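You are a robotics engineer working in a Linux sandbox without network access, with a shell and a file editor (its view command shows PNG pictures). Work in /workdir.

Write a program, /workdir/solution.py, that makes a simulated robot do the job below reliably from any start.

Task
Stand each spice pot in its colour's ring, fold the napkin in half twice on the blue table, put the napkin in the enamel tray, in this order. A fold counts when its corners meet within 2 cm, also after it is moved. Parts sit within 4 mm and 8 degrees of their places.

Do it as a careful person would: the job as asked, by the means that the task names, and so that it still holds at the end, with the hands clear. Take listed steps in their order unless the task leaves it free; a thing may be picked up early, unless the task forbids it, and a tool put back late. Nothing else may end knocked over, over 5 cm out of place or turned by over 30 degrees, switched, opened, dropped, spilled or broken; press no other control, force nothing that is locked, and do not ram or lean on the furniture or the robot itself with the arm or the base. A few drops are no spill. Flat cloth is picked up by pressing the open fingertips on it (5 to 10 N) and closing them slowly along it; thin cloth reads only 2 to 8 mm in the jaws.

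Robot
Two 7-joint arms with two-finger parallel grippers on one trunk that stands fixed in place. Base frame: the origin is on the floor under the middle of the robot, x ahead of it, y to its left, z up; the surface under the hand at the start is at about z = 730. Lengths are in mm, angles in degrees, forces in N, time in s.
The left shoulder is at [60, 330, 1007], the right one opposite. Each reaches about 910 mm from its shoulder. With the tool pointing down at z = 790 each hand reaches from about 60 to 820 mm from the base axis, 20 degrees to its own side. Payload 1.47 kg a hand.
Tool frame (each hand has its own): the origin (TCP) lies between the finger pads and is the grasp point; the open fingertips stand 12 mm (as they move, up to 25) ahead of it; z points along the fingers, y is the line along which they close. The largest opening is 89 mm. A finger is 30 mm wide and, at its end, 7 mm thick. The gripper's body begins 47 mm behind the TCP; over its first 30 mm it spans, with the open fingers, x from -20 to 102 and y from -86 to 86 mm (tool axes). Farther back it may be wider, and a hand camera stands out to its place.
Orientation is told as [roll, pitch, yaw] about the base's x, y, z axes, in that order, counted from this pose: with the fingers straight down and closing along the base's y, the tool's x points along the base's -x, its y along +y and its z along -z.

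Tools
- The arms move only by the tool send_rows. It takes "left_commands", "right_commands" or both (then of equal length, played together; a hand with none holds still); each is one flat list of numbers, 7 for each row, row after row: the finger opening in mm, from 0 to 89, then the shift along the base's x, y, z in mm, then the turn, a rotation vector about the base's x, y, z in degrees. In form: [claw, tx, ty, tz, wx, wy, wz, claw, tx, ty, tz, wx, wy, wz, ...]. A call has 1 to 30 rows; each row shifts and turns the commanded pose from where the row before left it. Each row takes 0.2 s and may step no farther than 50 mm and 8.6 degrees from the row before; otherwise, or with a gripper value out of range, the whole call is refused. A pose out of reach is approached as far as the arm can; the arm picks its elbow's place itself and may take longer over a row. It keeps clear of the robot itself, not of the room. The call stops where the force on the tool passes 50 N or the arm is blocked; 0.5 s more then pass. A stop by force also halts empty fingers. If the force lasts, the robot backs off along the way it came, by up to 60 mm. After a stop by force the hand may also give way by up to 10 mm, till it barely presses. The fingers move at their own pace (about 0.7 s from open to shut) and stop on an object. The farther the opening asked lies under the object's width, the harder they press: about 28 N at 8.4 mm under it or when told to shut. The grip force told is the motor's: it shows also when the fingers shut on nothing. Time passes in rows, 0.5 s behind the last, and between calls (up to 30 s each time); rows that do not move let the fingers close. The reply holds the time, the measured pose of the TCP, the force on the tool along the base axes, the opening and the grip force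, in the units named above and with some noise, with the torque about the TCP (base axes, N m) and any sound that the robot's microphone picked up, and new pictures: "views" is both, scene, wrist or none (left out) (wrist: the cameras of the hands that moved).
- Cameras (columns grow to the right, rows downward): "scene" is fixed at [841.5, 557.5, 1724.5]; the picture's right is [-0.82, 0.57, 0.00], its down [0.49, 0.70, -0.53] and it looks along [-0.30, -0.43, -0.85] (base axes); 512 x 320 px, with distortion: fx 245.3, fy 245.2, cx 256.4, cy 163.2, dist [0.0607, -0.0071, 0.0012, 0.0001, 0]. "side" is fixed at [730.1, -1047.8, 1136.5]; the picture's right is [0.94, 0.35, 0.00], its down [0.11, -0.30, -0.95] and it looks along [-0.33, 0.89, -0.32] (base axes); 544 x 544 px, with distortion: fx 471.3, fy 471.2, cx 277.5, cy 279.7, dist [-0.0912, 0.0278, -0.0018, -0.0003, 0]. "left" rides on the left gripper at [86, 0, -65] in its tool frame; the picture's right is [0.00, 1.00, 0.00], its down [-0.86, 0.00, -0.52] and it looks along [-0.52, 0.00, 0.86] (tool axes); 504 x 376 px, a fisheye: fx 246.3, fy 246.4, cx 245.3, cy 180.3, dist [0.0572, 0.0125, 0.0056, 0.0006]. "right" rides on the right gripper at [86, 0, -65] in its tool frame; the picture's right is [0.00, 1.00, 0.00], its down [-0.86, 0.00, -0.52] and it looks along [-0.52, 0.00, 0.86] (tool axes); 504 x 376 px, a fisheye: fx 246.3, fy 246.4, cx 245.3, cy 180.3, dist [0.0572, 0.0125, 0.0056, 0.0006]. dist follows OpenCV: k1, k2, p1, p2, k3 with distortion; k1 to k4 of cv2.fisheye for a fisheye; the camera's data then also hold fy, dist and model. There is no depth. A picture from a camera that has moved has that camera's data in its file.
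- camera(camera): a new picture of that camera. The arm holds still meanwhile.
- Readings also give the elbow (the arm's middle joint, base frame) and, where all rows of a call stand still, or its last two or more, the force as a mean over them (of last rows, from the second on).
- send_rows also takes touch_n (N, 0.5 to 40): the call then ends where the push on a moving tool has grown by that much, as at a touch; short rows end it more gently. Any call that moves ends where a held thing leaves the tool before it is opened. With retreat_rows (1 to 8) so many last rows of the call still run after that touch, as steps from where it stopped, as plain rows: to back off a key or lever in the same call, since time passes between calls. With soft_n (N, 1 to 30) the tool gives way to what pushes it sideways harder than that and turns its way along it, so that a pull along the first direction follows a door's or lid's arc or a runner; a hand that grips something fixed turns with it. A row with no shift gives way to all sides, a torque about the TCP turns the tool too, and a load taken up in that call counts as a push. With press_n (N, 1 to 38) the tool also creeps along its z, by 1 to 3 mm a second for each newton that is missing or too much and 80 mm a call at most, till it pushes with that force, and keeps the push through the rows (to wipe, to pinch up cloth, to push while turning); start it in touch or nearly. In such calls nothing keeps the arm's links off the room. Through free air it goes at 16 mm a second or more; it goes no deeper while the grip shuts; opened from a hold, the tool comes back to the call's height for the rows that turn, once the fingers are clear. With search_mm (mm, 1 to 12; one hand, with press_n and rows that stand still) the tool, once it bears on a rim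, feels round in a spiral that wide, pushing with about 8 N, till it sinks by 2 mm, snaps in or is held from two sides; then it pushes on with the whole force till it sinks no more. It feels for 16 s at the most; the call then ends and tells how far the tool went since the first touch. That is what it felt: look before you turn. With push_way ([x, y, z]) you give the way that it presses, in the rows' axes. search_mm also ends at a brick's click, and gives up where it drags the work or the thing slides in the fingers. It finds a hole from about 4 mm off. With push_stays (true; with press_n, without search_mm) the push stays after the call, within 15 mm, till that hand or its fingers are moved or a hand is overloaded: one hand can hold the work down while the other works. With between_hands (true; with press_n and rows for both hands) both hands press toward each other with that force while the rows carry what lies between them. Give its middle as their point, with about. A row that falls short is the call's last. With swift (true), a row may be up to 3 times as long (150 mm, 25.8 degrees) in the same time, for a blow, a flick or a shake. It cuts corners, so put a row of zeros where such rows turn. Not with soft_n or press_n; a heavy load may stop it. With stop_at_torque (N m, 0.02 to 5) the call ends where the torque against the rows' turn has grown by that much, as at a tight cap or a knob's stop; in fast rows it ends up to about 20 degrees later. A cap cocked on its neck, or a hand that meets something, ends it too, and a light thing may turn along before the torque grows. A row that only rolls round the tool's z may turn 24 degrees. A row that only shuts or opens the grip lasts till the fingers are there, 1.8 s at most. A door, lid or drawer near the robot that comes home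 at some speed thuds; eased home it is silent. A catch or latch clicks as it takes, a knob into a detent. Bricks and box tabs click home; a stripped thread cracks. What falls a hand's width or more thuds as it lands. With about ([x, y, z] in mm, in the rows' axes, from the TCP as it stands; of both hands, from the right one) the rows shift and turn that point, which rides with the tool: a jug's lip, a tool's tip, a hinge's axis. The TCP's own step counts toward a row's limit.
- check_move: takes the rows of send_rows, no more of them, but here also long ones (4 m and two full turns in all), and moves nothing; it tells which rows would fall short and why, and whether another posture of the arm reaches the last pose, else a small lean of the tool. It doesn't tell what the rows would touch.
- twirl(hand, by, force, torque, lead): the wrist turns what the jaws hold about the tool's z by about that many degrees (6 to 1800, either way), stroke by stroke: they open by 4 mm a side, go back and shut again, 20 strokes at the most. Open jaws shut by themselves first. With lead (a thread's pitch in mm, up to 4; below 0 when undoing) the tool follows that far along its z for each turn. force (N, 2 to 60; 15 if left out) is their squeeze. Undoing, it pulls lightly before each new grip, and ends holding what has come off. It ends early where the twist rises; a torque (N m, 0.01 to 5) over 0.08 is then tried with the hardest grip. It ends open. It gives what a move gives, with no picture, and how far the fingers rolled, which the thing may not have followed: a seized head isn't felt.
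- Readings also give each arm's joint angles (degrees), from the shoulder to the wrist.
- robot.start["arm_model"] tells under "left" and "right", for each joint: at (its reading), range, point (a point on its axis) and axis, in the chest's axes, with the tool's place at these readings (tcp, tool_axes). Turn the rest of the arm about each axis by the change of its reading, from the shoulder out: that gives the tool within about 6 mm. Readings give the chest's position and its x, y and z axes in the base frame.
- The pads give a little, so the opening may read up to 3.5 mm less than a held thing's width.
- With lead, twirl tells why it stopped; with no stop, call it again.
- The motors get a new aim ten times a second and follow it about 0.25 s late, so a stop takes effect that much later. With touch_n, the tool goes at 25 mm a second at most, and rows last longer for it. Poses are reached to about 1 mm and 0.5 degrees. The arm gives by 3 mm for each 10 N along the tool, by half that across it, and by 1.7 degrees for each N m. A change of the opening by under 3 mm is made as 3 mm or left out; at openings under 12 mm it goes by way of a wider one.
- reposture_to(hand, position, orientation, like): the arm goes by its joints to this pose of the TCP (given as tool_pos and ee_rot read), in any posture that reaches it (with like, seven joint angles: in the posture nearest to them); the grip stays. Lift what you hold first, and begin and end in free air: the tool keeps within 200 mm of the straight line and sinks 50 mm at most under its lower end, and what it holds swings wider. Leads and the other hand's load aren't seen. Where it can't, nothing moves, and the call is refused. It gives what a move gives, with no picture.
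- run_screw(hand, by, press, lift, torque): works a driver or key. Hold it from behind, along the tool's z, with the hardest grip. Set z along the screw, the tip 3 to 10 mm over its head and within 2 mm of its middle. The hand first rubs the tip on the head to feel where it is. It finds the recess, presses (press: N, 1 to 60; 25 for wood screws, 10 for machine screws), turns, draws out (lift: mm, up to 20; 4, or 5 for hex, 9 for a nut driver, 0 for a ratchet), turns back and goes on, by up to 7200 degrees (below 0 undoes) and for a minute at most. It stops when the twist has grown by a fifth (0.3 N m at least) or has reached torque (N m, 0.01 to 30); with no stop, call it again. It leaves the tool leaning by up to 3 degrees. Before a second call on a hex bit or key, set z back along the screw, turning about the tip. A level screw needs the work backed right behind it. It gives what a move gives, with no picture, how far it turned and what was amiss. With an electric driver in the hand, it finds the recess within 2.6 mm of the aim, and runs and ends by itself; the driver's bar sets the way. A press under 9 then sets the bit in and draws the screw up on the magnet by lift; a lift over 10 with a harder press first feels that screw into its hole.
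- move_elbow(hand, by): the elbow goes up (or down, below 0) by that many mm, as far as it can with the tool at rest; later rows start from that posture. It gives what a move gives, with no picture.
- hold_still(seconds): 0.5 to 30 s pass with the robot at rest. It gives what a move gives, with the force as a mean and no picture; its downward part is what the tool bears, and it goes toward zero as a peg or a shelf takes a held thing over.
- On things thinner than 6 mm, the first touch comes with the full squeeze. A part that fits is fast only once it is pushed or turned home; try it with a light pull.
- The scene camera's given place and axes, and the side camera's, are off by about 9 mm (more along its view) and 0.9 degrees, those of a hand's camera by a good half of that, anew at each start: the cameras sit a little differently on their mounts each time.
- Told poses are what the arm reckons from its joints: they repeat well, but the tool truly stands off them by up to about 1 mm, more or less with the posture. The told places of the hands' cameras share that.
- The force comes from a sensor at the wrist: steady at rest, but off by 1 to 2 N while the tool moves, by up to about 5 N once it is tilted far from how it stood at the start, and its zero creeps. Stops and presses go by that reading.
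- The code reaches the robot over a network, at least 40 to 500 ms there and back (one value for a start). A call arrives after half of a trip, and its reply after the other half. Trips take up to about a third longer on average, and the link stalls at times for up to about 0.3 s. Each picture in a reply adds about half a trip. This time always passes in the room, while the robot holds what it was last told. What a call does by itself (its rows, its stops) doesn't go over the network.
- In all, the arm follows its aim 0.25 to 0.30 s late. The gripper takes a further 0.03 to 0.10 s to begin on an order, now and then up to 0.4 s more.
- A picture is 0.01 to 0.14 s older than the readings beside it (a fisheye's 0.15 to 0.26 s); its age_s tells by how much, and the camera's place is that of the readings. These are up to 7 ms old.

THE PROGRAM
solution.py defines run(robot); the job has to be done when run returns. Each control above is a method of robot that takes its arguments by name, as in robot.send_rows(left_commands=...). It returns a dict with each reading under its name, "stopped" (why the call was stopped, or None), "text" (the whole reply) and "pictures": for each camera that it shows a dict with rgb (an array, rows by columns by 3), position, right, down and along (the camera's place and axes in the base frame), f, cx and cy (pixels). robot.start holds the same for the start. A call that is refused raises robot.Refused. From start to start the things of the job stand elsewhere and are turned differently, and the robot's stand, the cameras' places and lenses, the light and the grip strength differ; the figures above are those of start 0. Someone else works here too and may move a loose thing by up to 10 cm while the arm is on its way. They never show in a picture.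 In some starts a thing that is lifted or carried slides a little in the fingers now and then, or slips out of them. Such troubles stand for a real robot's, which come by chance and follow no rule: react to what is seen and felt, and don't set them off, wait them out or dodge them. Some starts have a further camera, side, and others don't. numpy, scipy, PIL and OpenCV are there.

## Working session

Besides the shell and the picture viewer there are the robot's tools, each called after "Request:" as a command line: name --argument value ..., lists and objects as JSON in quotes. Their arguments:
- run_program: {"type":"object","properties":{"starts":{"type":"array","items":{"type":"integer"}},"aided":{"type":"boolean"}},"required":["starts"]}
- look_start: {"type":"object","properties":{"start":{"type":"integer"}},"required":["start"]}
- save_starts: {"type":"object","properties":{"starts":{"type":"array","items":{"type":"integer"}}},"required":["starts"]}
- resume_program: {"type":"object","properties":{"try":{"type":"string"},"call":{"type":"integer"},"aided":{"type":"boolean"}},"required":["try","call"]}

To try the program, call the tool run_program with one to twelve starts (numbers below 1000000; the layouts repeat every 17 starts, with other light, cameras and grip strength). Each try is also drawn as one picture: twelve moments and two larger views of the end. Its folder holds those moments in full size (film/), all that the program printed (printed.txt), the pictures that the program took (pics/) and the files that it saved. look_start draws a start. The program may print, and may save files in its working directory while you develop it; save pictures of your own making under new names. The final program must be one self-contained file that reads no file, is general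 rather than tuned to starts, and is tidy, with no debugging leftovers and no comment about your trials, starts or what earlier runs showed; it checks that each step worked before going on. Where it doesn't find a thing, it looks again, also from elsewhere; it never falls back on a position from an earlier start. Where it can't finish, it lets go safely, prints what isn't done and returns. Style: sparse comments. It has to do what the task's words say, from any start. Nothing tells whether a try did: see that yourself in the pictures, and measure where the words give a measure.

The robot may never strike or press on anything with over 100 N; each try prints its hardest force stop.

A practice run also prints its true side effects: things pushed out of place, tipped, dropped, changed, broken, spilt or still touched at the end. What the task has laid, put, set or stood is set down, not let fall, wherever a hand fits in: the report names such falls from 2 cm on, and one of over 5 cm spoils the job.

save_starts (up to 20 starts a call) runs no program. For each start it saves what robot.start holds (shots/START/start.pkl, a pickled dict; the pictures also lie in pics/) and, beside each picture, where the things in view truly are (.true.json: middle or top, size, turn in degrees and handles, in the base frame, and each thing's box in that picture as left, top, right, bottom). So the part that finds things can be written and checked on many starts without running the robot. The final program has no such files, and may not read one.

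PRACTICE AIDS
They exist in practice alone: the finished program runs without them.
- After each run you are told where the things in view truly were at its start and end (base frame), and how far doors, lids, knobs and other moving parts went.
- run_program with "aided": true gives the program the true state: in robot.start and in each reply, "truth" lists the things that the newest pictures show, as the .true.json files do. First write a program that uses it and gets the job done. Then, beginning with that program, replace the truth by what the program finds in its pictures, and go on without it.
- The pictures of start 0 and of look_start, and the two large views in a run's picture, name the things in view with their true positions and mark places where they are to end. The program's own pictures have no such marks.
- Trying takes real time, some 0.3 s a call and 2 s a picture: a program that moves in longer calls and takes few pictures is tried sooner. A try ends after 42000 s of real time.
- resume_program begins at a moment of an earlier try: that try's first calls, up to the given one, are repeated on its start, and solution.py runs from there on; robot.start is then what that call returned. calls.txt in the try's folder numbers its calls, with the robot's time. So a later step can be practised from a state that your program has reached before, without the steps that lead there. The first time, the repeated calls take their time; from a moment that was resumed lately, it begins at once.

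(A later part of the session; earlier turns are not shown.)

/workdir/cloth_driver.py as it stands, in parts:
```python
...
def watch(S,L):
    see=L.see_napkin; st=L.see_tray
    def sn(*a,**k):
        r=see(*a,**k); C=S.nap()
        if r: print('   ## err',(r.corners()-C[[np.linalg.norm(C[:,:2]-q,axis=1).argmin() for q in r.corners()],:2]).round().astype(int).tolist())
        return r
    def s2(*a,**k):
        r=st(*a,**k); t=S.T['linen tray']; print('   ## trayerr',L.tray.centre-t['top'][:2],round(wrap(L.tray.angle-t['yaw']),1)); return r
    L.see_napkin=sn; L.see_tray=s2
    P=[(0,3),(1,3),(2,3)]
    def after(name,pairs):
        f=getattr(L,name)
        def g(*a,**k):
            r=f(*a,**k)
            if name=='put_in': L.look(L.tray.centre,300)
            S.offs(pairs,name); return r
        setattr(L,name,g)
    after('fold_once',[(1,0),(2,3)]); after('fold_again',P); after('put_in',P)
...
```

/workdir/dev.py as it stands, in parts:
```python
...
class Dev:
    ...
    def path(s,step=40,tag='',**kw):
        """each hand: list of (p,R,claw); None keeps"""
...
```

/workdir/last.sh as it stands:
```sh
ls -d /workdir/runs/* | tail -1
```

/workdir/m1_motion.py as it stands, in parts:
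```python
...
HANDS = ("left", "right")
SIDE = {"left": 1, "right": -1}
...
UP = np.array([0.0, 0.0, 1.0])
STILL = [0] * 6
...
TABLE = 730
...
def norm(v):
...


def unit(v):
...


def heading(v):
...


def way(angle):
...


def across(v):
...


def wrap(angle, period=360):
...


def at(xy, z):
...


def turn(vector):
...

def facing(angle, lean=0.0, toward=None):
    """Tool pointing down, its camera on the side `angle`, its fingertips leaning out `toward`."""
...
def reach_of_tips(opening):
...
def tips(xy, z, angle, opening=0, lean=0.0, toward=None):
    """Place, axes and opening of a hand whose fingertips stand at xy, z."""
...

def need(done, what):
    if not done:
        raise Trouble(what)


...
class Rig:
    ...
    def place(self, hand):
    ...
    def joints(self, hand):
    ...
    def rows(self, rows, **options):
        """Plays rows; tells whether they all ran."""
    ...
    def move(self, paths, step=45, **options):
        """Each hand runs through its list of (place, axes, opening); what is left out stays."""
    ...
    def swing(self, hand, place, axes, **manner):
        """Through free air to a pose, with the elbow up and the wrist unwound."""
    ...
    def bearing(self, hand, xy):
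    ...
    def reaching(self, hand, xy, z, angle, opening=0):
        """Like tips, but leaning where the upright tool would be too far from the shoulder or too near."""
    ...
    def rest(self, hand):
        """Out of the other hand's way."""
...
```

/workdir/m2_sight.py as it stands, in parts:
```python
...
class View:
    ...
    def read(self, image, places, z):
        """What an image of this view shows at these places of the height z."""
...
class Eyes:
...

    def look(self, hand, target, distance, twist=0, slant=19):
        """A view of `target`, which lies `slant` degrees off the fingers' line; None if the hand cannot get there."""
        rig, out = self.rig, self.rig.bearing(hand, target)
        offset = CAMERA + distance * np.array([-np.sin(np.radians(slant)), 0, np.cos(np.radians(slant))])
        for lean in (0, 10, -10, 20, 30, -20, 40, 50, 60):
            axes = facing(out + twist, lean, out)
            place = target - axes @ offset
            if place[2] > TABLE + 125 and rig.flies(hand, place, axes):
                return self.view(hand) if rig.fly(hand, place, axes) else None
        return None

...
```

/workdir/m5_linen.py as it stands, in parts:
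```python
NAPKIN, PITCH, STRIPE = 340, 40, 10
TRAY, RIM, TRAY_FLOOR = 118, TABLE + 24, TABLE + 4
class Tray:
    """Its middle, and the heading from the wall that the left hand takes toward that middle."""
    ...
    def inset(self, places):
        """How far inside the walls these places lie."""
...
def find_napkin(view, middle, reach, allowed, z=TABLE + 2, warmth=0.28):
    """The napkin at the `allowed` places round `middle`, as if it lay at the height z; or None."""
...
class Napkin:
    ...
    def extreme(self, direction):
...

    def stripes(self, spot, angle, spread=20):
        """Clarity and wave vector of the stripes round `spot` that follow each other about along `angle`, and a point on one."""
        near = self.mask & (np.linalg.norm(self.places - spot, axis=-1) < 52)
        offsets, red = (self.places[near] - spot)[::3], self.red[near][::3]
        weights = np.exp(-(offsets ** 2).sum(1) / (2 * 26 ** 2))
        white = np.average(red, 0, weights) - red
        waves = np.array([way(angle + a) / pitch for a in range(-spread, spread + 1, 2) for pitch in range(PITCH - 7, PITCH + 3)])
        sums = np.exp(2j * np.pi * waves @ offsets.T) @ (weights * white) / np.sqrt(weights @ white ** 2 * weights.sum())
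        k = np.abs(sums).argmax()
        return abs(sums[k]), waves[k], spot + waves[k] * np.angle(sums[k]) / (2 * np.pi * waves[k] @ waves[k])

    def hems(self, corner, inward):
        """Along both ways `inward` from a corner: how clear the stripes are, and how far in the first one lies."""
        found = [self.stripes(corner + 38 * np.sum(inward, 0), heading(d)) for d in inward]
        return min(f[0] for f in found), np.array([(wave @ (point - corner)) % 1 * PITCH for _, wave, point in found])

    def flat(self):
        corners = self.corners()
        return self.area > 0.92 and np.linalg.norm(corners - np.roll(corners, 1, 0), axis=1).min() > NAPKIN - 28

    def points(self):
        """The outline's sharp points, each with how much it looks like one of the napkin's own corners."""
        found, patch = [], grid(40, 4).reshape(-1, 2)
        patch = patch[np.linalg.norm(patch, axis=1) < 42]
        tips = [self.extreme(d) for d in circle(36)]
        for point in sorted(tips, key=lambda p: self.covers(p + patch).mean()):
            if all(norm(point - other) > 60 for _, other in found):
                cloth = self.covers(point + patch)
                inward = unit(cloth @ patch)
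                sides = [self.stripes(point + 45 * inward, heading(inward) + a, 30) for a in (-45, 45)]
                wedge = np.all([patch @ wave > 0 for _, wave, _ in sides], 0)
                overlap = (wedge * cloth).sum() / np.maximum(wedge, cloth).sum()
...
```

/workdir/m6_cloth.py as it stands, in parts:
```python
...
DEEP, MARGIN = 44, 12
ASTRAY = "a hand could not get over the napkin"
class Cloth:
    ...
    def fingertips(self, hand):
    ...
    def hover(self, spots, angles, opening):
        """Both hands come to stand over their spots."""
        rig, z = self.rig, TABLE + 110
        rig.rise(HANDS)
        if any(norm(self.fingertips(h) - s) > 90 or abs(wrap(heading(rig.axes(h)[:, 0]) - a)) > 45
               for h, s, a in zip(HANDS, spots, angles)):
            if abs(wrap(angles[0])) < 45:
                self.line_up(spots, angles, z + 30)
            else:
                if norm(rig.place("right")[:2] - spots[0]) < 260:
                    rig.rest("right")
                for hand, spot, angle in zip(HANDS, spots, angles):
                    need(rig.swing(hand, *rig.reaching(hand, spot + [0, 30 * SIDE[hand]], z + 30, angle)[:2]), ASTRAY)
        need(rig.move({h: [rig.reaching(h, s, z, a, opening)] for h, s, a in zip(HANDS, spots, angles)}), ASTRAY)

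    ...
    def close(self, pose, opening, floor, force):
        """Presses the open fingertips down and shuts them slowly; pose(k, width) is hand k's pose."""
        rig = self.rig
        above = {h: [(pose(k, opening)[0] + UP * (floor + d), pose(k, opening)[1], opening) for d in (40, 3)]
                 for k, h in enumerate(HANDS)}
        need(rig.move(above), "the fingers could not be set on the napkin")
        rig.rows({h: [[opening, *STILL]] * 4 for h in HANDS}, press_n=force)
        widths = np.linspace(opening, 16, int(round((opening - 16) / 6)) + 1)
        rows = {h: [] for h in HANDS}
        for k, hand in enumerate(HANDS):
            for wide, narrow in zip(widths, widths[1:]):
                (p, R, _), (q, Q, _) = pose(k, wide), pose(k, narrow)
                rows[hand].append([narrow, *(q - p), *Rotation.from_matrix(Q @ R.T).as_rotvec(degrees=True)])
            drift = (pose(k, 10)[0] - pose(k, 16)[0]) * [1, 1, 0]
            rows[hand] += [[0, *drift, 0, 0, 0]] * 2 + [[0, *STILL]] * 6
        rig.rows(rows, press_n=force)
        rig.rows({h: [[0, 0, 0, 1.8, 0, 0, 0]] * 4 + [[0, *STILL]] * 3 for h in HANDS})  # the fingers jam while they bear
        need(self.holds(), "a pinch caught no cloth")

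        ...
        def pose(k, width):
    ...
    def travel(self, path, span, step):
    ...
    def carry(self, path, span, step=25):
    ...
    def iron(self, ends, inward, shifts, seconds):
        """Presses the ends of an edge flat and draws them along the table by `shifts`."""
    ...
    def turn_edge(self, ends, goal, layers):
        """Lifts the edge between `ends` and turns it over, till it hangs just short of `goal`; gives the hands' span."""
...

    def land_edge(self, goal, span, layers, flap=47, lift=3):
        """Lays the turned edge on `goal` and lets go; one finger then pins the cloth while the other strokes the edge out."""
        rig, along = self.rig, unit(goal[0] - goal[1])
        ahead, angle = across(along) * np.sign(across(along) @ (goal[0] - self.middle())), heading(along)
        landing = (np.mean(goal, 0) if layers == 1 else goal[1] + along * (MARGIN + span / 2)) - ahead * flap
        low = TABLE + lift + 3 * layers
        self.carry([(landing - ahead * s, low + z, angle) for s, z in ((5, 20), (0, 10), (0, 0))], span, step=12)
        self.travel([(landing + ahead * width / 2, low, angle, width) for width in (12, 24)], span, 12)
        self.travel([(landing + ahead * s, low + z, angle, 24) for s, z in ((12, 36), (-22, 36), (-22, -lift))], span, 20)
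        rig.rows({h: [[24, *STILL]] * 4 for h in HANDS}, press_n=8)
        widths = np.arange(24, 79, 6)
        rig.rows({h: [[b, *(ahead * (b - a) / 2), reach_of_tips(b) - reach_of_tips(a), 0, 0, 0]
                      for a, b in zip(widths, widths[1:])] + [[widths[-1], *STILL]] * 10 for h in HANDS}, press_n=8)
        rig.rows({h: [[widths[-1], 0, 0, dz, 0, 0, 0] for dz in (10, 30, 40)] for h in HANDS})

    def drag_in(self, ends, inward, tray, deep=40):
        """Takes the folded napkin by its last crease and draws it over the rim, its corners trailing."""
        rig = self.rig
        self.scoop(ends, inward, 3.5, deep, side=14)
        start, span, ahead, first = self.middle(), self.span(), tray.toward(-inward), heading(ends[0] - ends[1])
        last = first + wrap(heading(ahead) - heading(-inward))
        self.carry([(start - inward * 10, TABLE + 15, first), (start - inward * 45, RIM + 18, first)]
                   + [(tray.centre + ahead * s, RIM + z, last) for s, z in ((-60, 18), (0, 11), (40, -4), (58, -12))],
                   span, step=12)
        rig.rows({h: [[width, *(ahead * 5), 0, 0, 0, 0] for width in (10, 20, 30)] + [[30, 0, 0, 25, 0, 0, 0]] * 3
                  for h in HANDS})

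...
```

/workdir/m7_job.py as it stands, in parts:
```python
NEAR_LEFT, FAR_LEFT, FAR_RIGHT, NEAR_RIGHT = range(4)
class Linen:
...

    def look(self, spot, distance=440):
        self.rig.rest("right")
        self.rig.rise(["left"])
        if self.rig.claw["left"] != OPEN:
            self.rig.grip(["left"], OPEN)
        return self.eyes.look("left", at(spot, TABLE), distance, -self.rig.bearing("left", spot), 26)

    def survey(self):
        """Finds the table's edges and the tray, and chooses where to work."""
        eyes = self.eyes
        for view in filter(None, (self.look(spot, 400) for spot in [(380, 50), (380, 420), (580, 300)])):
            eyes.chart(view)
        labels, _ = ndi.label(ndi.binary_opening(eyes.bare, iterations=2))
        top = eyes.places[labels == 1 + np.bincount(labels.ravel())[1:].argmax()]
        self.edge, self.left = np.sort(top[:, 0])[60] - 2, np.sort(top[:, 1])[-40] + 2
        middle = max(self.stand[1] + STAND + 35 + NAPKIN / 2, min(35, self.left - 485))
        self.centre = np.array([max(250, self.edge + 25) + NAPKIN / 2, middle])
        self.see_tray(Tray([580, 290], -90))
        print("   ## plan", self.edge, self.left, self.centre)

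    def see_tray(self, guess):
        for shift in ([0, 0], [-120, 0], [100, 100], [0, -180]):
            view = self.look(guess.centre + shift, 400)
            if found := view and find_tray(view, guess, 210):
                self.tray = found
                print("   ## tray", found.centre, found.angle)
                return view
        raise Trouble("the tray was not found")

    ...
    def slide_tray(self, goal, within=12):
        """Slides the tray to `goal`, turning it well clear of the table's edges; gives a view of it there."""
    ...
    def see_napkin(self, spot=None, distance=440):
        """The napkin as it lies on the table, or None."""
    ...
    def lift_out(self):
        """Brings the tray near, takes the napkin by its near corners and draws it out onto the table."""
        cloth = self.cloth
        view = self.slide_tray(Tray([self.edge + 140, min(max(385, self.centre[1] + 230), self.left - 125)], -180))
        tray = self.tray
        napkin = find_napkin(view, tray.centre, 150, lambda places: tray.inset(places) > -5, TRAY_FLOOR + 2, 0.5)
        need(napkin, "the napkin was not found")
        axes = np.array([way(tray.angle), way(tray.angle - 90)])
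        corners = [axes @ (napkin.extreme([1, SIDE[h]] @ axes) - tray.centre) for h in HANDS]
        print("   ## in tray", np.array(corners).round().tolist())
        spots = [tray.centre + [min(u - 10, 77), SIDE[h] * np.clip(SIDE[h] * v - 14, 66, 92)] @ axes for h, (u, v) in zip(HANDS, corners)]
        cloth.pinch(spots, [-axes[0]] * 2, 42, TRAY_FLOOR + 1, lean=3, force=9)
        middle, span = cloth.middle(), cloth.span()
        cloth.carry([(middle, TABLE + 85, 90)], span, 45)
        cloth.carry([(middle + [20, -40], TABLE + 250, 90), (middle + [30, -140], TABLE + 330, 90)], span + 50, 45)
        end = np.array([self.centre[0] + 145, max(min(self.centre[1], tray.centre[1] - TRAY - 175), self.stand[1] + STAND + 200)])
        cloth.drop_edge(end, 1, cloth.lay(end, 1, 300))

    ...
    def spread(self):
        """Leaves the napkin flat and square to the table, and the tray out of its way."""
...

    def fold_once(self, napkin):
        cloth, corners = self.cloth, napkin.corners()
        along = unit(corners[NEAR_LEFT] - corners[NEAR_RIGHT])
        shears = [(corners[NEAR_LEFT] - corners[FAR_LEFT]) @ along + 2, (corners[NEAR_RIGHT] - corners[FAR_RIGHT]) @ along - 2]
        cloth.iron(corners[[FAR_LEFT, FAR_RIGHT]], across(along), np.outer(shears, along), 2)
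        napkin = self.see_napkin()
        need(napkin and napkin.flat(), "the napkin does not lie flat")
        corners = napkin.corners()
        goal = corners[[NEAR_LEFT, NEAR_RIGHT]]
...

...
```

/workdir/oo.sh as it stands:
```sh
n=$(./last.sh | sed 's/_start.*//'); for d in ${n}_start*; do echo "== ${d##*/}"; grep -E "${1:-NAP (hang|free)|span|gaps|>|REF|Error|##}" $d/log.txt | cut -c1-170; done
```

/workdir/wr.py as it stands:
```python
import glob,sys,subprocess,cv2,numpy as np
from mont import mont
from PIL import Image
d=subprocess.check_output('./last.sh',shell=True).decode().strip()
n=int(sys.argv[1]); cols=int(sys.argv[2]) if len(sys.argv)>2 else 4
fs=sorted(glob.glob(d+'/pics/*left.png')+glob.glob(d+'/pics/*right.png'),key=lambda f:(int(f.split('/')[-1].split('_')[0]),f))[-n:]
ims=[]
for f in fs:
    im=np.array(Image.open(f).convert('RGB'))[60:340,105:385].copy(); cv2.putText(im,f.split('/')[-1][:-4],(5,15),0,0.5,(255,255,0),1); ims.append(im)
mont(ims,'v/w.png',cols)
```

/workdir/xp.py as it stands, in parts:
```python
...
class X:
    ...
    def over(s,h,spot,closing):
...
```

Request:
resume_program --try "085_start15" --call 175 --aided true

```text
start 15: the program ran to its end; ended at 444 s after 74 calls; force stops 0; side effects: none; picture: runs/091_start15/film.png
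truly, at the start (base frame, mm): spice stand middle [650.0, -391.0, 743.0], turned -77.0 degrees; salt pot middle [413.0, -524.0, 758.0], turned 95.0 degrees; pepper pot middle [519.0, -329.0, 758.0], turned -123.0 degrees; chilli pot middle [714.0, -636.0, 758.0], turned 126.0 degrees; turmeric pot middle [543.0, -541.0, 758.0], turned 133.0 degrees; coriander pot middle [630.0, -660.0, 758.0], turned -19.0 degrees; cumin pot middle [616.0, -544.0, 758.0], turned 2.0 degrees; ginger pot middle [800.0, -594.0, 758.0], turned -154.0 degrees; cloves pot middle [716.0, -559.0, 758.0], turned 58.0 degrees; napkin middle [636.0, 306.0, 749.0], its own corners [[569.0, 408.0, 735.0], [516.0, 207.0, 735.0], [684.0, 183.0, 735.0], [744.0, 395.0, 735.0]], 39% lying open; blue table top [740.0, -55.0, 730.0], turned -90.0 degrees; linen tray top [638.0, 304.0, 734.0], turned -98.0 degrees; enamel tray middle [638.0, 304.0, 742.0], turned -98.0 degrees; yellow t-shirt middle [830.0, -47.0, 763.0], its own corners (two of the hem, then the upper outer ends) [[777.0, -126.0, 732.0], [757.0, 49.0, 735.0], [825.0, 20.0, 731.0], [833.0, -69.0, 731.0]], the middle of its top edge [847.0, 17.0, 732.0], 18% lying open
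truly, at the end (base frame, mm): spice stand middle [650.0, -391.0, 743.0], turned -77.0 degrees; salt pot middle [413.0, -524.0, 758.0], turned 95.0 degrees; pepper pot middle [519.0, -329.0, 758.0], turned -123.0 degrees; chilli pot middle [714.0, -636.0, 758.0], turned 126.0 degrees; turmeric pot middle [543.0, -541.0, 758.0], turned 133.0 degrees; coriander pot middle [630.0, -660.0, 758.0], turned -19.0 degrees; cumin pot middle [616.0, -544.0, 758.0], turned 2.0 degrees; ginger pot middle [800.0, -594.0, 758.0], turned -154.0 degrees; cloves pot middle [716.0, -559.0, 758.0], turned 58.0 degrees; napkin middle [413.0, 53.0, 733.0], its own corners [[322.0, -1.0, 733.0], [356.0, -38.0, 737.0], [336.0, -35.0, 737.0], [330.0, -32.0, 731.0]], 29% lying open; blue table top [740.0, -55.0, 730.0], turned -90.0 degrees; linen tray top [443.0, 385.0, 734.0], turned -180.0 degrees; enamel tray middle [443.0, 385.0, 742.0], turned -180.0 degrees; yellow t-shirt middle [830.0, -47.0, 763.0], its own corners (two of the hem, then the upper outer ends) [[777.0, -126.0, 732.0], [757.0, 49.0, 735.0], [825.0, 20.0, 731.0], [833.0, -69.0, 731.0]], the middle of its top edge [847.0, 17.0, 732.0], 18% lying open
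```

```bash
cd /workdir; ./oo.sh '##|>|Error'; python3 wr.py 15 5
```

```text
== 091_start15
   ## start c3 [323, -131, 731] [[9, -18, 4], [16, -21, 4], [5, -2, 1]] max 27 top 752.0 gaps 88.2 77.9
   ## variant {'deep': 44, 'force': 9, 'step': 2.5} [[315.0, 22.0], [496.0, 24.0], [494.0, -144.0], [329.0, -150.0]]
   ## ironing c3 [319, -122, 731] [[8, -20, 5], [15, -23, 4], [5, -3, 1]] max 28 top 747.0 gaps 16.7 15.2
   ## ironed c3 [320, -125, 731] [[9, -21, 4], [16, -23, 4], [5, -3, 1]] max 28 top 749.0 gaps 16.0 16.0
   ## scooped c3 [329, -149, 731] [[-7, 3, 4], [17, -20, 4], [6, -3, 1]] max 33 top 758.0 gaps 2.3 3.0
   ## lifted c3 [332, -105, 731] [[-8, 7, 4], [15, -15, 6], [5, -3, 1]] max 32 top 794.0 gaps 2.3 3.0
   ## released c3 [334, -91, 731] [[-9, 11, 4], [15, -10, 6], [6, -3, 1]] max 32 top 752.0 gaps 46.0 45.6
   ## variant {'deep': 30, 'force': 9, 'step': 2.5} [[321.0, 71.0], [496.0, 76.0], [503.0, -92.0], [331.0, -88.0]]
   ## ironing c3 [334, -90, 731] [[-9, 11, 4], [14, -10, 6], [6, -3, 1]] max 31 top 751.0 gaps 16.0 15.6
   ## ironed c3 [334, -90, 731] [[-9, 10, 4], [14, -11, 6], [6, -3, 1]] max 31 top 751.0 gaps 15.6 15.6
   ## scooped c3 [337, -99, 731] [[-12, 27, 3], [19, -10, 5], [5, -3, 1]] max 48 top 765.0 gaps 1.9 2.3
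   ## lifted c3 [335, -54, 731] [[-11, 30, 3], [21, -6, 6], [6, -2, 3]] max 48 top 790.0 gaps 1.9 2.3
   ## released c3 [330, -32, 731] [[-8, 31, 2], [26, -6, 6], [6, -3, 6]] max 50 top 750.0 gaps 45.6 46.0
```

View /workdir/v/w.png

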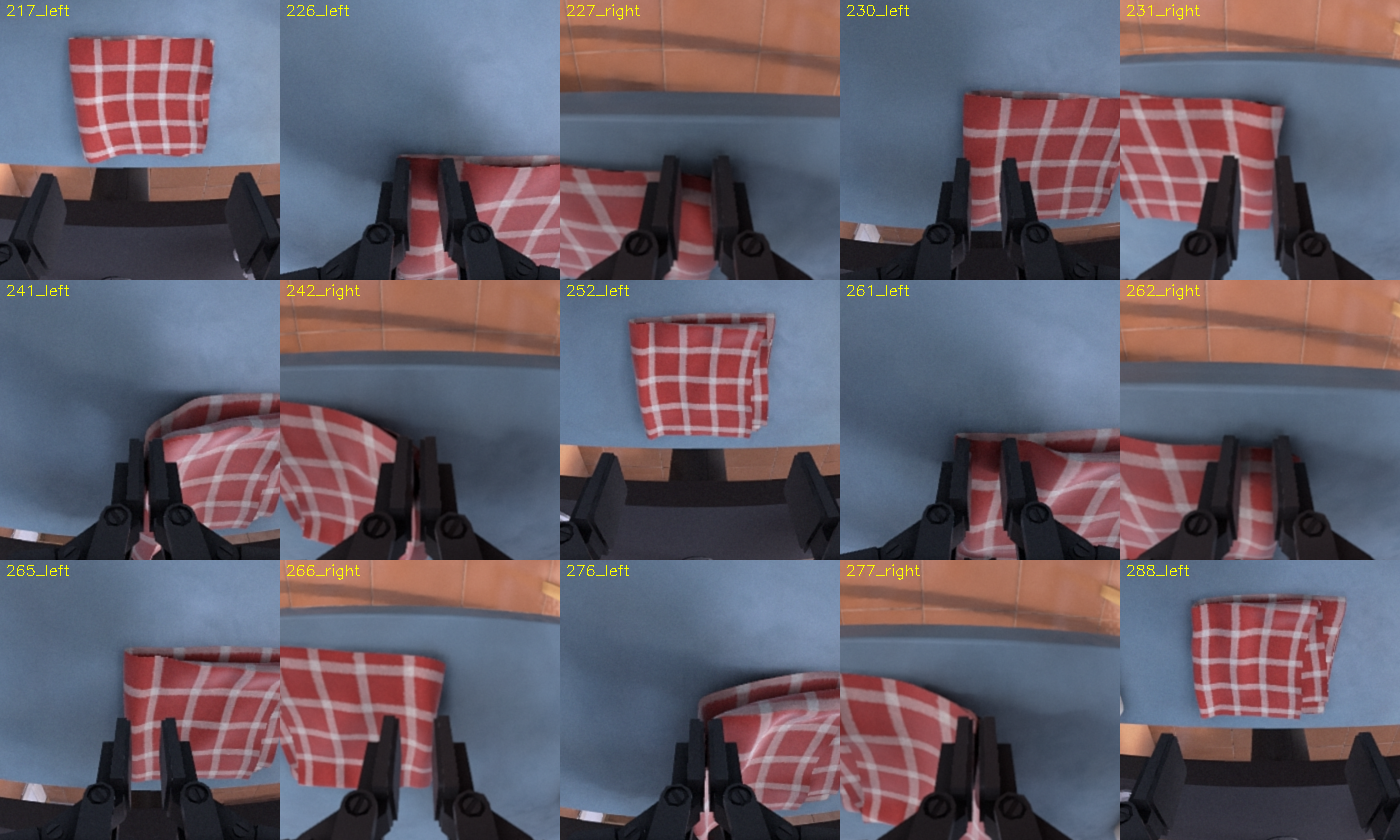

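```bash
cd /workdir; cat > solution.py <<'E'
import sys; sys.path.insert(0,'/workdir')
from xp import *
def run(robot):
    x=X(robot); g,cl=x.g,x.cl; x.S.joints=True; z=840
    for el,er,y in ((140,0,355),(190,0,355),(230,0,355),(255,0,355),(190,0,320),(140,0,320),(190,0,390),(230,0,390),(-140,0,355)):
        g.rest('right')
        ok=g.swing('left',*tips([395,y],z,0)[:2],elbow=el); ok2=g.swing('right',*tips([245,-100],z+20,180)[:2],wrist=-100)
        if not(ok and ok2): print('   ## no',el,ok,ok2); continue
        g.go('right',*tips([225,y],z,180)[:2]); p=g.place('right'); g.go('right',p+[60,0,0],step=5)
        print('   ##',el,y,'first',p.round(),'span',round(norm(g.place('left')-g.place('right'))),g.place('right').round(),g.joints('left').round(),x.S.r and g.state['left_elbow'],g.joints('right').round())
        g.go('right',[245,-100,z+60])
E
```

```text
(no output)
```

Request:
resume_program --try "085_start9" --call 194 --aided true

```text
start 9: the program ran to its end; ended at 531 s after 54 calls; force stops 0; side effects: none; picture: runs/092_start9/film.png
truly, at the start (base frame, mm): spice stand middle [365.0, -83.0, 743.0], turned -75.0 degrees; salt pot middle [629.0, -449.0, 758.0], turned 20.0 degrees; pepper pot middle [495.0, -322.0, 758.0], turned -151.0 degrees; chilli pot middle [564.0, -317.0, 758.0], turned -179.0 degrees; turmeric pot middle [564.0, -450.0, 758.0], turned -147.0 degrees; coriander pot middle [709.0, -468.0, 758.0], turned 117.0 degrees; cumin pot middle [386.0, -358.0, 758.0], turned 105.0 degrees; ginger pot middle [588.0, -542.0, 758.0], turned -155.0 degrees; cloves pot middle [785.0, -541.0, 758.0], turned -26.0 degrees; napkin middle [664.0, 390.0, 749.0], its own corners [[614.0, 502.0, 735.0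], [529.0, 312.0, 735.0], [691.0, 260.0, 735.0], [785.0, 460.0, 735.0]], 39% lying open; blue table top [640.0, 45.0, 730.0], turned -90.0 degrees; linen tray top [666.0, 388.0, 734.0], turned -107.0 degrees; enamel tray middle [666.0, 388.0, 742.0], turned -107.0 degrees; yellow t-shirt middle [730.0, 53.0, 763.0], its own corners (two of the hem, then the upper outer ends) [[677.0, -26.0, 732.0], [657.0, 149.0, 735.0], [725.0, 120.0, 731.0], [733.0, 31.0, 731.0]], the middle of its top edge [747.0, 117.0, 732.0], 18% lying open; folded teal t-shirt middle [778.0, -262.0, 761.0], turned -89.0 degrees; folded teal t-shirt middle [789.0, -269.0, 740.0], turned -91.0 degrees
truly, at the end (base frame, mm): spice stand middle [365.0, -83.0, 743.0], turned -75.0 degrees; salt pot middle [629.0, -449.0, 758.0], turned 20.0 degrees; pepper pot middle [495.0, -322.0, 758.0], turned -151.0 degrees; chilli pot middle [564.0, -317.0, 758.0], turned -179.0 degrees; turmeric pot middle [564.0, -450.0, 758.0], turned -147.0 degrees; coriander pot middle [709.0, -468.0, 758.0], turned 117.0 degrees; cumin pot middle [386.0, -358.0, 758.0], turned 105.0 degrees; ginger pot middle [588.0, -542.0, 758.0], turned -155.0 degrees; cloves pot middle [785.0, -541.0, 758.0], turned -26.0 degrees; napkin middle [326.0, 201.0, 732.0], its own corners [[242.0, 376.0, 731.0], [251.0, 367.0, 732.0], [239.0, 41.0, 731.0], [247.0, 39.0, 732.0]], 52% lying open; blue table top [640.0, 45.0, 730.0], turned -90.0 degrees; linen tray top [338.0, 520.0, 734.0], turned -180.0 degrees; enamel tray middle [338.0, 520.0, 742.0], turned -180.0 degrees
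```

```bash
cd /workdir; n=$(./last.sh); grep -E '##|>|Error|REF' $n/log.txt | cut -c1-210
```

```text
     > right hand out of reach, approached as far as the arm can: row 10 (row 10: the arm would meet the other arm; short by 18.0 mm and 0.0 degrees)
   ## 140 355 first [228. 296. 867.] span 123 [287. 296. 868.] [-124.   32.  120.  151.  -36.   53.   23.] [20.9, 468.0, 1268.1] [  65.   45.    8.   68.   -6.   67. -107.]
     > right hand out of reach, approached as far as the arm can: row 10 (row 10: the arm would meet the other arm; short by 14.0 mm and 0.0 degrees)
   ## 190 355 first [228. 299. 867.] span 121 [288. 299. 868.] [-115.   44.  112.  149.  -47.   61.   32.] [25.1, 521.0, 1232.1] [  64.   46.   10.   67.   -8.   68. -106.]
     > right hand out of reach, approached as far as the arm can: row 10 (row 10: the arm would meet the other arm; short by 16.0 mm and 0.0 degrees)
   ## 230 355 first [226. 299. 868.] span 122 [287. 298. 868.] [-110.   53.  109.  148.  -54.   68.   37.] [31.0, 557.0, 1198.1] [  64.   46.   10.   67.   -8.   67. -106.]
     > right hand out of reach, approached as far as the arm can: row 10 (row 10: the arm would meet the other arm; short by 12.0 mm and 0.0 degrees)
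   ## 255 355 first [227. 302. 866.] span 121 [286. 302. 868.] [-107.   60.  108.  147.  -59.   74.   41.] [37.0, 580.1, 1167.0] [  65.   47.    9.   65.   -7.   68. -107.]
     > right hand out of reach, approached as far as the arm can: row 10 (row 10: the arm would meet the other arm; short by 25.0 mm and 0.0 degrees)
     > right hand out of reach, approached as far as the arm can: row 10 (row 10: the arm would meet the other arm; short by 5.0 mm and 0.0 degrees)
   ## 190 320 first [226. 295. 866.] span 127 [270. 295. 866.] [-109.   44.  112.  149.  -47.   61.   38.] [44.3, 523.9, 1232.0] [  65.   44.   10.   71.   -8.   66. -104.]
     > right hand out of reach, approached as far as the arm can: row 10 (row 10: the arm would meet the other arm; short by 28.0 mm and 0.0 degrees)
     > right hand out of reach, approached as far as the arm can: row 7 (row 7: the arm would meet the other arm; short by 4.0 mm and 0.0 degrees)
   ## 140 320 first [226. 292. 866.] span 141 [257. 293. 866.] [-116.   34.  118.  150.  -38.   54.   31.] [37.0, 480.9, 1263.0] [  65.   42.   10.   74.   -8.   65. -104.]
     > right hand out of reach, approached as far as the arm can: row 10 (row 10: the arm would meet the other arm; short by 32.0 mm and 0.0 degrees)
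   ## 190 390 first [228. 313. 868.] span 131 [289. 313. 869.] [-119.   43.  111.  148.  -47.   61.   27.] [10.8, 516.9, 1233.0] [  64.   50.   11.   60.   -9.   71. -106.]
     > right hand out of reach, approached as far as the arm can: row 10 (row 10: the arm would meet the other arm; short by 31.0 mm and 0.0 degrees)
   ## 230 390 first [228. 314. 868.] span 130 [288. 314. 868.] [-115.   53.  109.  147.  -54.   68.   32.] [12.0, 553.8, 1198.1] [  65.   50.   10.   59.   -8.   71. -106.]
     > right hand out of reach, approached as far as the arm can: row 9 (row 9: the arm would meet the other arm; short by 34.0 mm and 0.0 degrees)
   ## -140 355 first [230. 239. 870.] span 158 [288. 238. 870.] [-63. -31.  59. 151.  34.  52. -31.] [41.0, 194.8, 1271.9] [  59.   33.   11.   88.   -7.   60. -108.]
```

```bash
cd /workdir; python3 - <<'E'
import re
s=open('m2_sight.py').read()
s=s.replace('def look(self, hand, target, distance, twist=0, slant=19):','def look(self, hand, target, distance, twist=0, slant=19, tilt=0):')
s=s.replace('''            axes = facing(out + twist, lean, out)
''','''            axes = facing(out + twist, lean, out) @ turn([0, tilt, 0])
''')
open('m2_sight.py','w').write(s)

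s=open('m5_linen.py').read()
a=s.index('    def stripes('); b=s.index('    def flat(')
s=s[:a]+'''    def stripes(self, spot, angle, spread=20):
        """Clarity and wave vector of the stripes round `spot` that follow each other about along `angle`, and a point on one."""
        near = self.mask & (np.linalg.norm(self.places - spot, axis=-1) < 48)
        offsets, red = (self.places[near] - spot)[::3], self.red[near][::3]
        weights = np.exp(-(offsets ** 2).sum(1) / (2 * 26 ** 2))
        white = np.average(red, 0, weights) - red
        waves = np.array([way(angle + a) / pitch for a in range(-spread, spread + 1, 2) for pitch in range(PITCH - 5, PITCH + 3)])
        sums = np.exp(2j * np.pi * waves @ offsets.T) @ (weights * white) / np.sqrt(weights @ white ** 2 * weights.sum())
        k = np.abs(sums).argmax()
        return abs(sums[k]), waves[k], spot + waves[k] * np.angle(sums[k]) / (2 * np.pi * waves[k] @ waves[k])

    def stack(self, inward, hems=(0, 0), expected=(10, 10)):
        """The corner from which both ways `inward` lead: the outline's, and the top layer's as its stripes tell.

        `hems` say how far from the edges the first stripes lie. Also gives the stripes' clarity."""
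        tip = self.extreme(-inward.sum(0))
        near = self.outline[np.linalg.norm(self.outline - tip, axis=1) < 45] @ inward.T
        low, short = np.percentile(near, 4, axis=0) - 2, np.array(expected, float)
        for _ in range(2):
            spot = (low + np.maximum(short, 0) + 42) @ inward
            clarity, waves, points = map(np.array, zip(*(self.stripes(spot, heading(d)) for d in inward)))
            phases = (waves * (points - low @ inward)).sum(1) * PITCH - hems
            short = np.linalg.solve(PITCH * waves @ inward.T, expected + wrap(phases - expected, PITCH))
        top = low + short
        for k in (0, 1):
            strip = near[near[:, k] < top[k] - 5]
            if short[k] > 11 and len(strip) > 5:
                low[1 - k] = np.percentile(strip[:, 1 - k], 4) - 2
        return low @ inward, top @ inward, clarity.min()

'''+s[b:]
open('m5_linen.py','w').write(s)

s=open('m6_cloth.py').read()
s=s.replace('''                for hand, spot, angle in zip(HANDS, spots, angles):
                    need(rig.swing(hand, *rig.reaching(hand, spot + [0, 30 * SIDE[hand]], z + 30, angle)[:2]), ASTRAY)''','''                for hand, spot, angle in zip(HANDS, [spots[0], spots[1] - [0, 60]], angles):
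                    need(rig.swing(hand, *rig.reaching(hand, spot, z + 30, angle)[:2]), ASTRAY)''')
a=s.index('    def land_edge'); b=s.index('    def drag_in')
s=s[:a]+'''    def land_edge(self, goal, span, layers, flap):
        """Lays the turned edge down with its `flap` reaching to `goal`, lets go and sweeps the flap over."""
        along = unit(goal[0] - goal[1])
        ahead, angle = across(along) * np.sign(across(along) @ (goal[0] - self.middle())), heading(along)
        landing = (np.mean(goal, 0) if layers == 1 else goal[1] + along * (MARGIN + span / 2)) - ahead * flap
        low = TABLE + 3 + 3 * layers
        self.carry([(landing - ahead * s, low + z, angle) for s, z in ((5, 20), (0, 10), (0, 0))], span, step=12)
        sweep = [(6, 0, 12), (12, 0, 24), (20, 8, 24), (50, 8, 24), (55, 50, 24), (-26, 50, 24), (-26, -3, 24)]
        for stops in (sweep[:2], sweep[2:]):
            self.travel([(landing + ahead * s, low + z, angle, width) for s, z, width in stops], span, 20)
        self.stroke_out(ahead)

    def stroke_out(self, ahead):
        """One finger pins the cloth while the other strokes the edge out."""
        rig, widths = self.rig, np.arange(24, 79, 6)
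        rig.rows({h: [[24, *STILL]] * 4 for h in HANDS}, press_n=8)
        rig.rows({h: [[b, *(ahead * (b - a) / 2), reach_of_tips(b) - reach_of_tips(a), 0, 0, 0]
                      for a, b in zip(widths, widths[1:])] + [[widths[-1], *STILL]] * 10 for h in HANDS}, press_n=8)
        rig.rows({h: [[widths[-1], 0, 0, dz, 0, 0, 0] for dz in (10, 30, 40)] for h in HANDS})

    def jog(self, corner, inward, short, floor, layers):
        """One left finger pins the lower layers at their edge; the other slides the top layer, which lies `short`, up to it."""
        rig, k = self.rig, np.argmax(short)
        skew = np.clip(np.arctan2(short[1 - k], short[k]), -0.5, 0.5)
        closing, stroke = np.cos(skew) * inward[k] + np.sin(skew) * inward[1 - k], short[k] / np.cos(skew) + 3
        fence = corner + (2 - 15 * abs(np.sin(skew))) * inward[k] + (18 - min(skew, 0) * 25) * inward[1 - k]
        widths = 17 + 20 * abs(np.sin(skew)) + np.linspace(stroke, 0, int(stroke // 3.2) + 1)
        out, angle = rig.bearing("left", fence), heading(across(closing) * np.sign(across(closing) @ inward[1 - k]))
        angle += 180 * (abs(wrap(angle - out)) > 155)
        step = 0.6 * layers
        poses = [tips(fence + closing * w / 2, floor + step / 2, angle, w, np.degrees(np.arcsin(step / (w + 7))), heading(closing))
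                 for w in widths]
        place, axes, opening = poses[0]
        need(rig.swing("left", place + 90 * UP, axes) and rig.move({"left": [(place + z * UP, axes, opening) for z in (40, 5)]}), ASTRAY)
        rig.rows({"left": [[opening, *STILL]] * 5}, press_n=8)
        rig.rows({"left": [row(a, b) for a, b in zip(poses, poses[1:])] + [[widths[-1], *STILL]] * 4}, press_n=8)
        rig.rows({"left": [[widths[-1], 0, 0, dz, 0, 0, 0] for dz in (10, 30, 40, 40)]})

'''+s[b:]
s=s.replace('''            for wide, narrow in zip(widths, widths[1:]):
                (p, R, _), (q, Q, _) = pose(k, wide), pose(k, narrow)
                rows[hand].append([narrow, *(q - p), *Rotation.from_matrix(Q @ R.T).as_rotvec(degrees=True)])
''','''            rows[hand] += [row(pose(k, wide), pose(k, narrow)) for wide, narrow in zip(widths, widths[1:])]
''')
s=s.replace('(40, -4), (58, -12))','(45, -4), (64, -12))')
open('m6_cloth.py','w').write(s)

s=open('m1_motion.py').read()
s=s.replace('''def need(done''','''def row(pose, goal):
    """The row that leads from one (place, axes, opening) to another."""
    return [goal[2], *(goal[0] - pose[0]), *Rotation.from_matrix(goal[1] @ pose[1].T).as_rotvec(degrees=True)]


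def need(done''')
open('m1_motion.py','w').write(s)

s=open('m7_job.py').read()
s=s.replace('''    def look(self, spot, distance=440):''','''    def look(self, spot, distance=440):
        """A view of this spot; a near one is from straight above."""''')
s=s.replace('''        return self.eyes.look("left", at(spot, TABLE), distance, -self.rig.bearing("left", spot), 26)''','''        slant, tilt = (26, 0) if distance > 380 else (15, 15)
        return self.eyes.look("left", at(spot, TABLE), distance, -self.rig.bearing("left", spot), slant, tilt)''')
s=s.replace('np.sort(top[:, 0])[60] - 2, np.sort(top[:, 1])[-40] + 2','np.sort(top[:, 0])[60] + 5, np.sort(top[:, 1])[-40] - 5')
s=s.replace('min(max(385, self.centre[1] + 230), self.left - 125)','min(max(385, self.centre[1] + 280), 430, self.left - 175)')
s=s.replace('self.stand[1] + STAND + 200','self.stand[1] + STAND + 192')
s=s.replace('''        middle = max(self.stand[1] + STAND + 35 + NAPKIN / 2, min(35, self.left - 485))
''','''        clear = STAND + 35 + NAPKIN / 2
        if self.stand[1] + clear > 175:
            self.push_stand(40)
        middle = max(self.stand[1] + clear, min(35, self.left - 485))
''')
s=s.replace('''    def see_tray(self''','''    def push_stand(self, by):
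        """Makes room: eases the spice stand to the right with two fingertips."""
        rig, start = self.rig, self.stand + [0, STAND + 20]
        poses = [tips(start - [0, s], TABLE + z, 90, 50, 8, -90) for s, z in ((0, 130), (0, 30), (0, 4), (by + 9, 4), (by, 4), (by, 130))]
        if rig.swing("left", *poses[0][:2]) and rig.move({"left": poses[1:3]}, touch_n=4):
            rig.move({"left": poses[3:]}, step=8)
            self.stand = self.stand - [0, by]

    def see_tray(self''')
a=s.index('    def fold_once')
s=s[:a]+'''    def inward(self, corners, k):
        """The two square ways into the napkin from corner k: along x, then along y."""
        ahead = unit(corners[FAR_LEFT] + corners[FAR_RIGHT] - corners[NEAR_LEFT] - corners[NEAR_RIGHT])
        ahead = unit(ahead + across(unit(corners[NEAR_RIGHT] + corners[FAR_RIGHT] - corners[NEAR_LEFT] - corners[FAR_LEFT])))
        return np.array([ahead * (1, -1, -1, 1)[k], across(ahead) * (-1, -1, 1, 1)[k]])

    def see_stack(self, spot, inward, hems, expected, tray=None):
        """From close above: the corner of the lower layers, and how far short of it the top layer's lies."""
        spot = spot + 25 * inward.sum(0)
        view = self.look(spot, 220)
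        if tray:
            napkin = view and find_napkin(view, spot, 110, lambda places: tray.inset(places) > 4, TRAY_FLOOR + 4, 0.5)
        else:
            napkin = view and find_napkin(view, spot, 110, self.on_table, TABLE + 3)
        need(napkin, "the napkin's corner is not where it was")
        corner, top, clarity = napkin.stack(inward, hems, expected)
        print("   ## stack", corner, top, inward @ (top - corner), round(clarity, 2))
        return corner, inward @ (top - corner)

    def align(self, spot, inward, hems, layers, expected=(8, 3), tray=None):
        """Slides the top layer's corner onto those below; gives their place and how far short it stays."""
        for attempt in range(4):
            spot, short = self.see_stack(spot, inward, hems, expected, tray)
            if short.max() < 6 or attempt == 3:
                return spot, short
            self.cloth.jog(spot, inward, short, (TRAY_FLOOR if tray else TABLE) + 1, layers)
            expected = np.maximum(short, 0) / 2

    def fold_once(self, napkin):
        cloth, corners = self.cloth, napkin.corners()
        along = unit(corners[NEAR_LEFT] - corners[NEAR_RIGHT])
        shears = [(corners[NEAR_LEFT] - corners[FAR_LEFT]) @ along + 2, (corners[NEAR_RIGHT] - corners[FAR_RIGHT]) @ along - 2]
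        cloth.iron(corners[[FAR_LEFT, FAR_RIGHT]], across(along), np.outer(shears, along), 2)
        napkin = self.see_napkin()
        need(napkin and napkin.flat(), "the napkin does not lie flat")
        corners = napkin.corners()
        ways = [self.inward(corners, k) for k in range(4)]
        hems = np.array([inward @ (top - corner) for inward in ways for corner, top, _ in [napkin.stack(inward)]])
        print("   ## hems", hems.round(1).tolist())
        self.hems = hems = (hems + np.c_[hems[::-1, 0], hems[[1, 0, 3, 2], 1]]) / 2
        goal = corners[[NEAR_LEFT, NEAR_RIGHT]]
        cloth.land_edge(goal, cloth.turn_edge(corners[[FAR_LEFT, FAR_RIGHT]], goal, 1), 1, 52)
        for lower, upper in ((NEAR_LEFT, FAR_LEFT), (NEAR_RIGHT, FAR_RIGHT)):
            self.align(corners[lower], ways[lower], hems[upper], 2)
        return self.see_napkin(self.centre - [85, 0], 360)

    def fold_again(self, napkin):
        cloth, corners = self.cloth, napkin.corners()
        out = across(unit(corners[NEAR_RIGHT] - corners[NEAR_LEFT]))
        start, finish = corners[NEAR_LEFT], corners[NEAR_RIGHT]
        goal = np.array([finish + 166 * out, finish])
        cloth.land_edge(goal, cloth.turn_edge([start + 166 * out, start], goal, 2), 2, 47)
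        self.align(finish, np.array([out, across(out)]), self.hems[NEAR_LEFT], 4, (3, 6))
        return self.see_napkin(self.centre - [85, 85], 300)

    def put_in(self, napkin):
        cloth, corners = self.cloth, napkin.corners()
        out = unit(corners[FAR_LEFT] - corners[NEAR_LEFT])
        self.slide_tray(Tray(corners[[FAR_LEFT, NEAR_LEFT]].mean(0) + across(out) * (TRAY + 28), heading(out) - 180), within=8)
        corners = self.see_napkin(napkin.middle, 300).corners()
        out = unit(corners[FAR_LEFT] - corners[NEAR_LEFT])
        cloth.drag_in(corners[[FAR_LEFT, NEAR_LEFT]] - 2 * across(out), -across(out), self.tray)
        view, tray = self.see_tray(self.tray), self.tray
        corners = find_napkin(view, tray.centre, 150, lambda places: tray.inset(places) > 4, TRAY_FLOOR + 4, 0.5).corners()
        self.align(corners[NEAR_RIGHT], self.inward(corners, NEAR_RIGHT), self.hems[NEAR_LEFT], 4, (3, 18), tray)

    def fold_and_put_away(self):
        self.survey()
        self.put_in(self.fold_again(self.fold_once(self.spread())))
        self.slide_tray(None)
'''
open('m7_job.py','w').write(s)
s=open('cloth_driver.py').read()
s=s.replace("    P=[(0,3),(1,3),(2,3)]\n","""    P=[(0,3),(1,3),(2,3)]; ss=L.see_stack
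    def s3(spot,inward,*a,**k):
        r=ss(spot,inward,*a,**k); C=np.array(S.T['napkin']['own_corners'])
        print('   ## true',f'#{S.n}',{i:[*(inward@(c[:2]-r[0])).round().astype(int).tolist(),int(c[2]-730)] for i,c in enumerate(C) if norm(c[:2]-r[0])<120}); return r
    L.see_stack=s3
""").replace("if r: print('   ## err'","if r and r.area>0.6: print('   ## err'")
open('cloth_driver.py','w').write(s)
E
python3 - <<'E'
from spy import *
print((facing(0)@turn([0,15,0]))[:,2].tolist(), facing(0,15)[:,2].tolist())
E
cp cloth_driver.py solution.py
cat > cl.sh <<'E'
n=${2:-$(./last.sh | sed 's/_start.*//; s/.*runs.//')}; for d in runs/${n}_start*; do echo "== ${d##*/}"; grep -E "${1:-## (napkin|hems|stack|true #|offs|Err|TROUBLE)|Trouble|Error|REFUSED|>}" $d/log.txt | sed 's/   ## //; s/np.float64//g; s/, /,/g; s/  */ /g' | cut -c1-150; done
E
chmod +x cl.sh
```

```text
[0.25881904510252074, -3.169619151431765e-17, -0.9659258262890682] [0.25881904510252074, 0.0, -0.9659258262890682]
```

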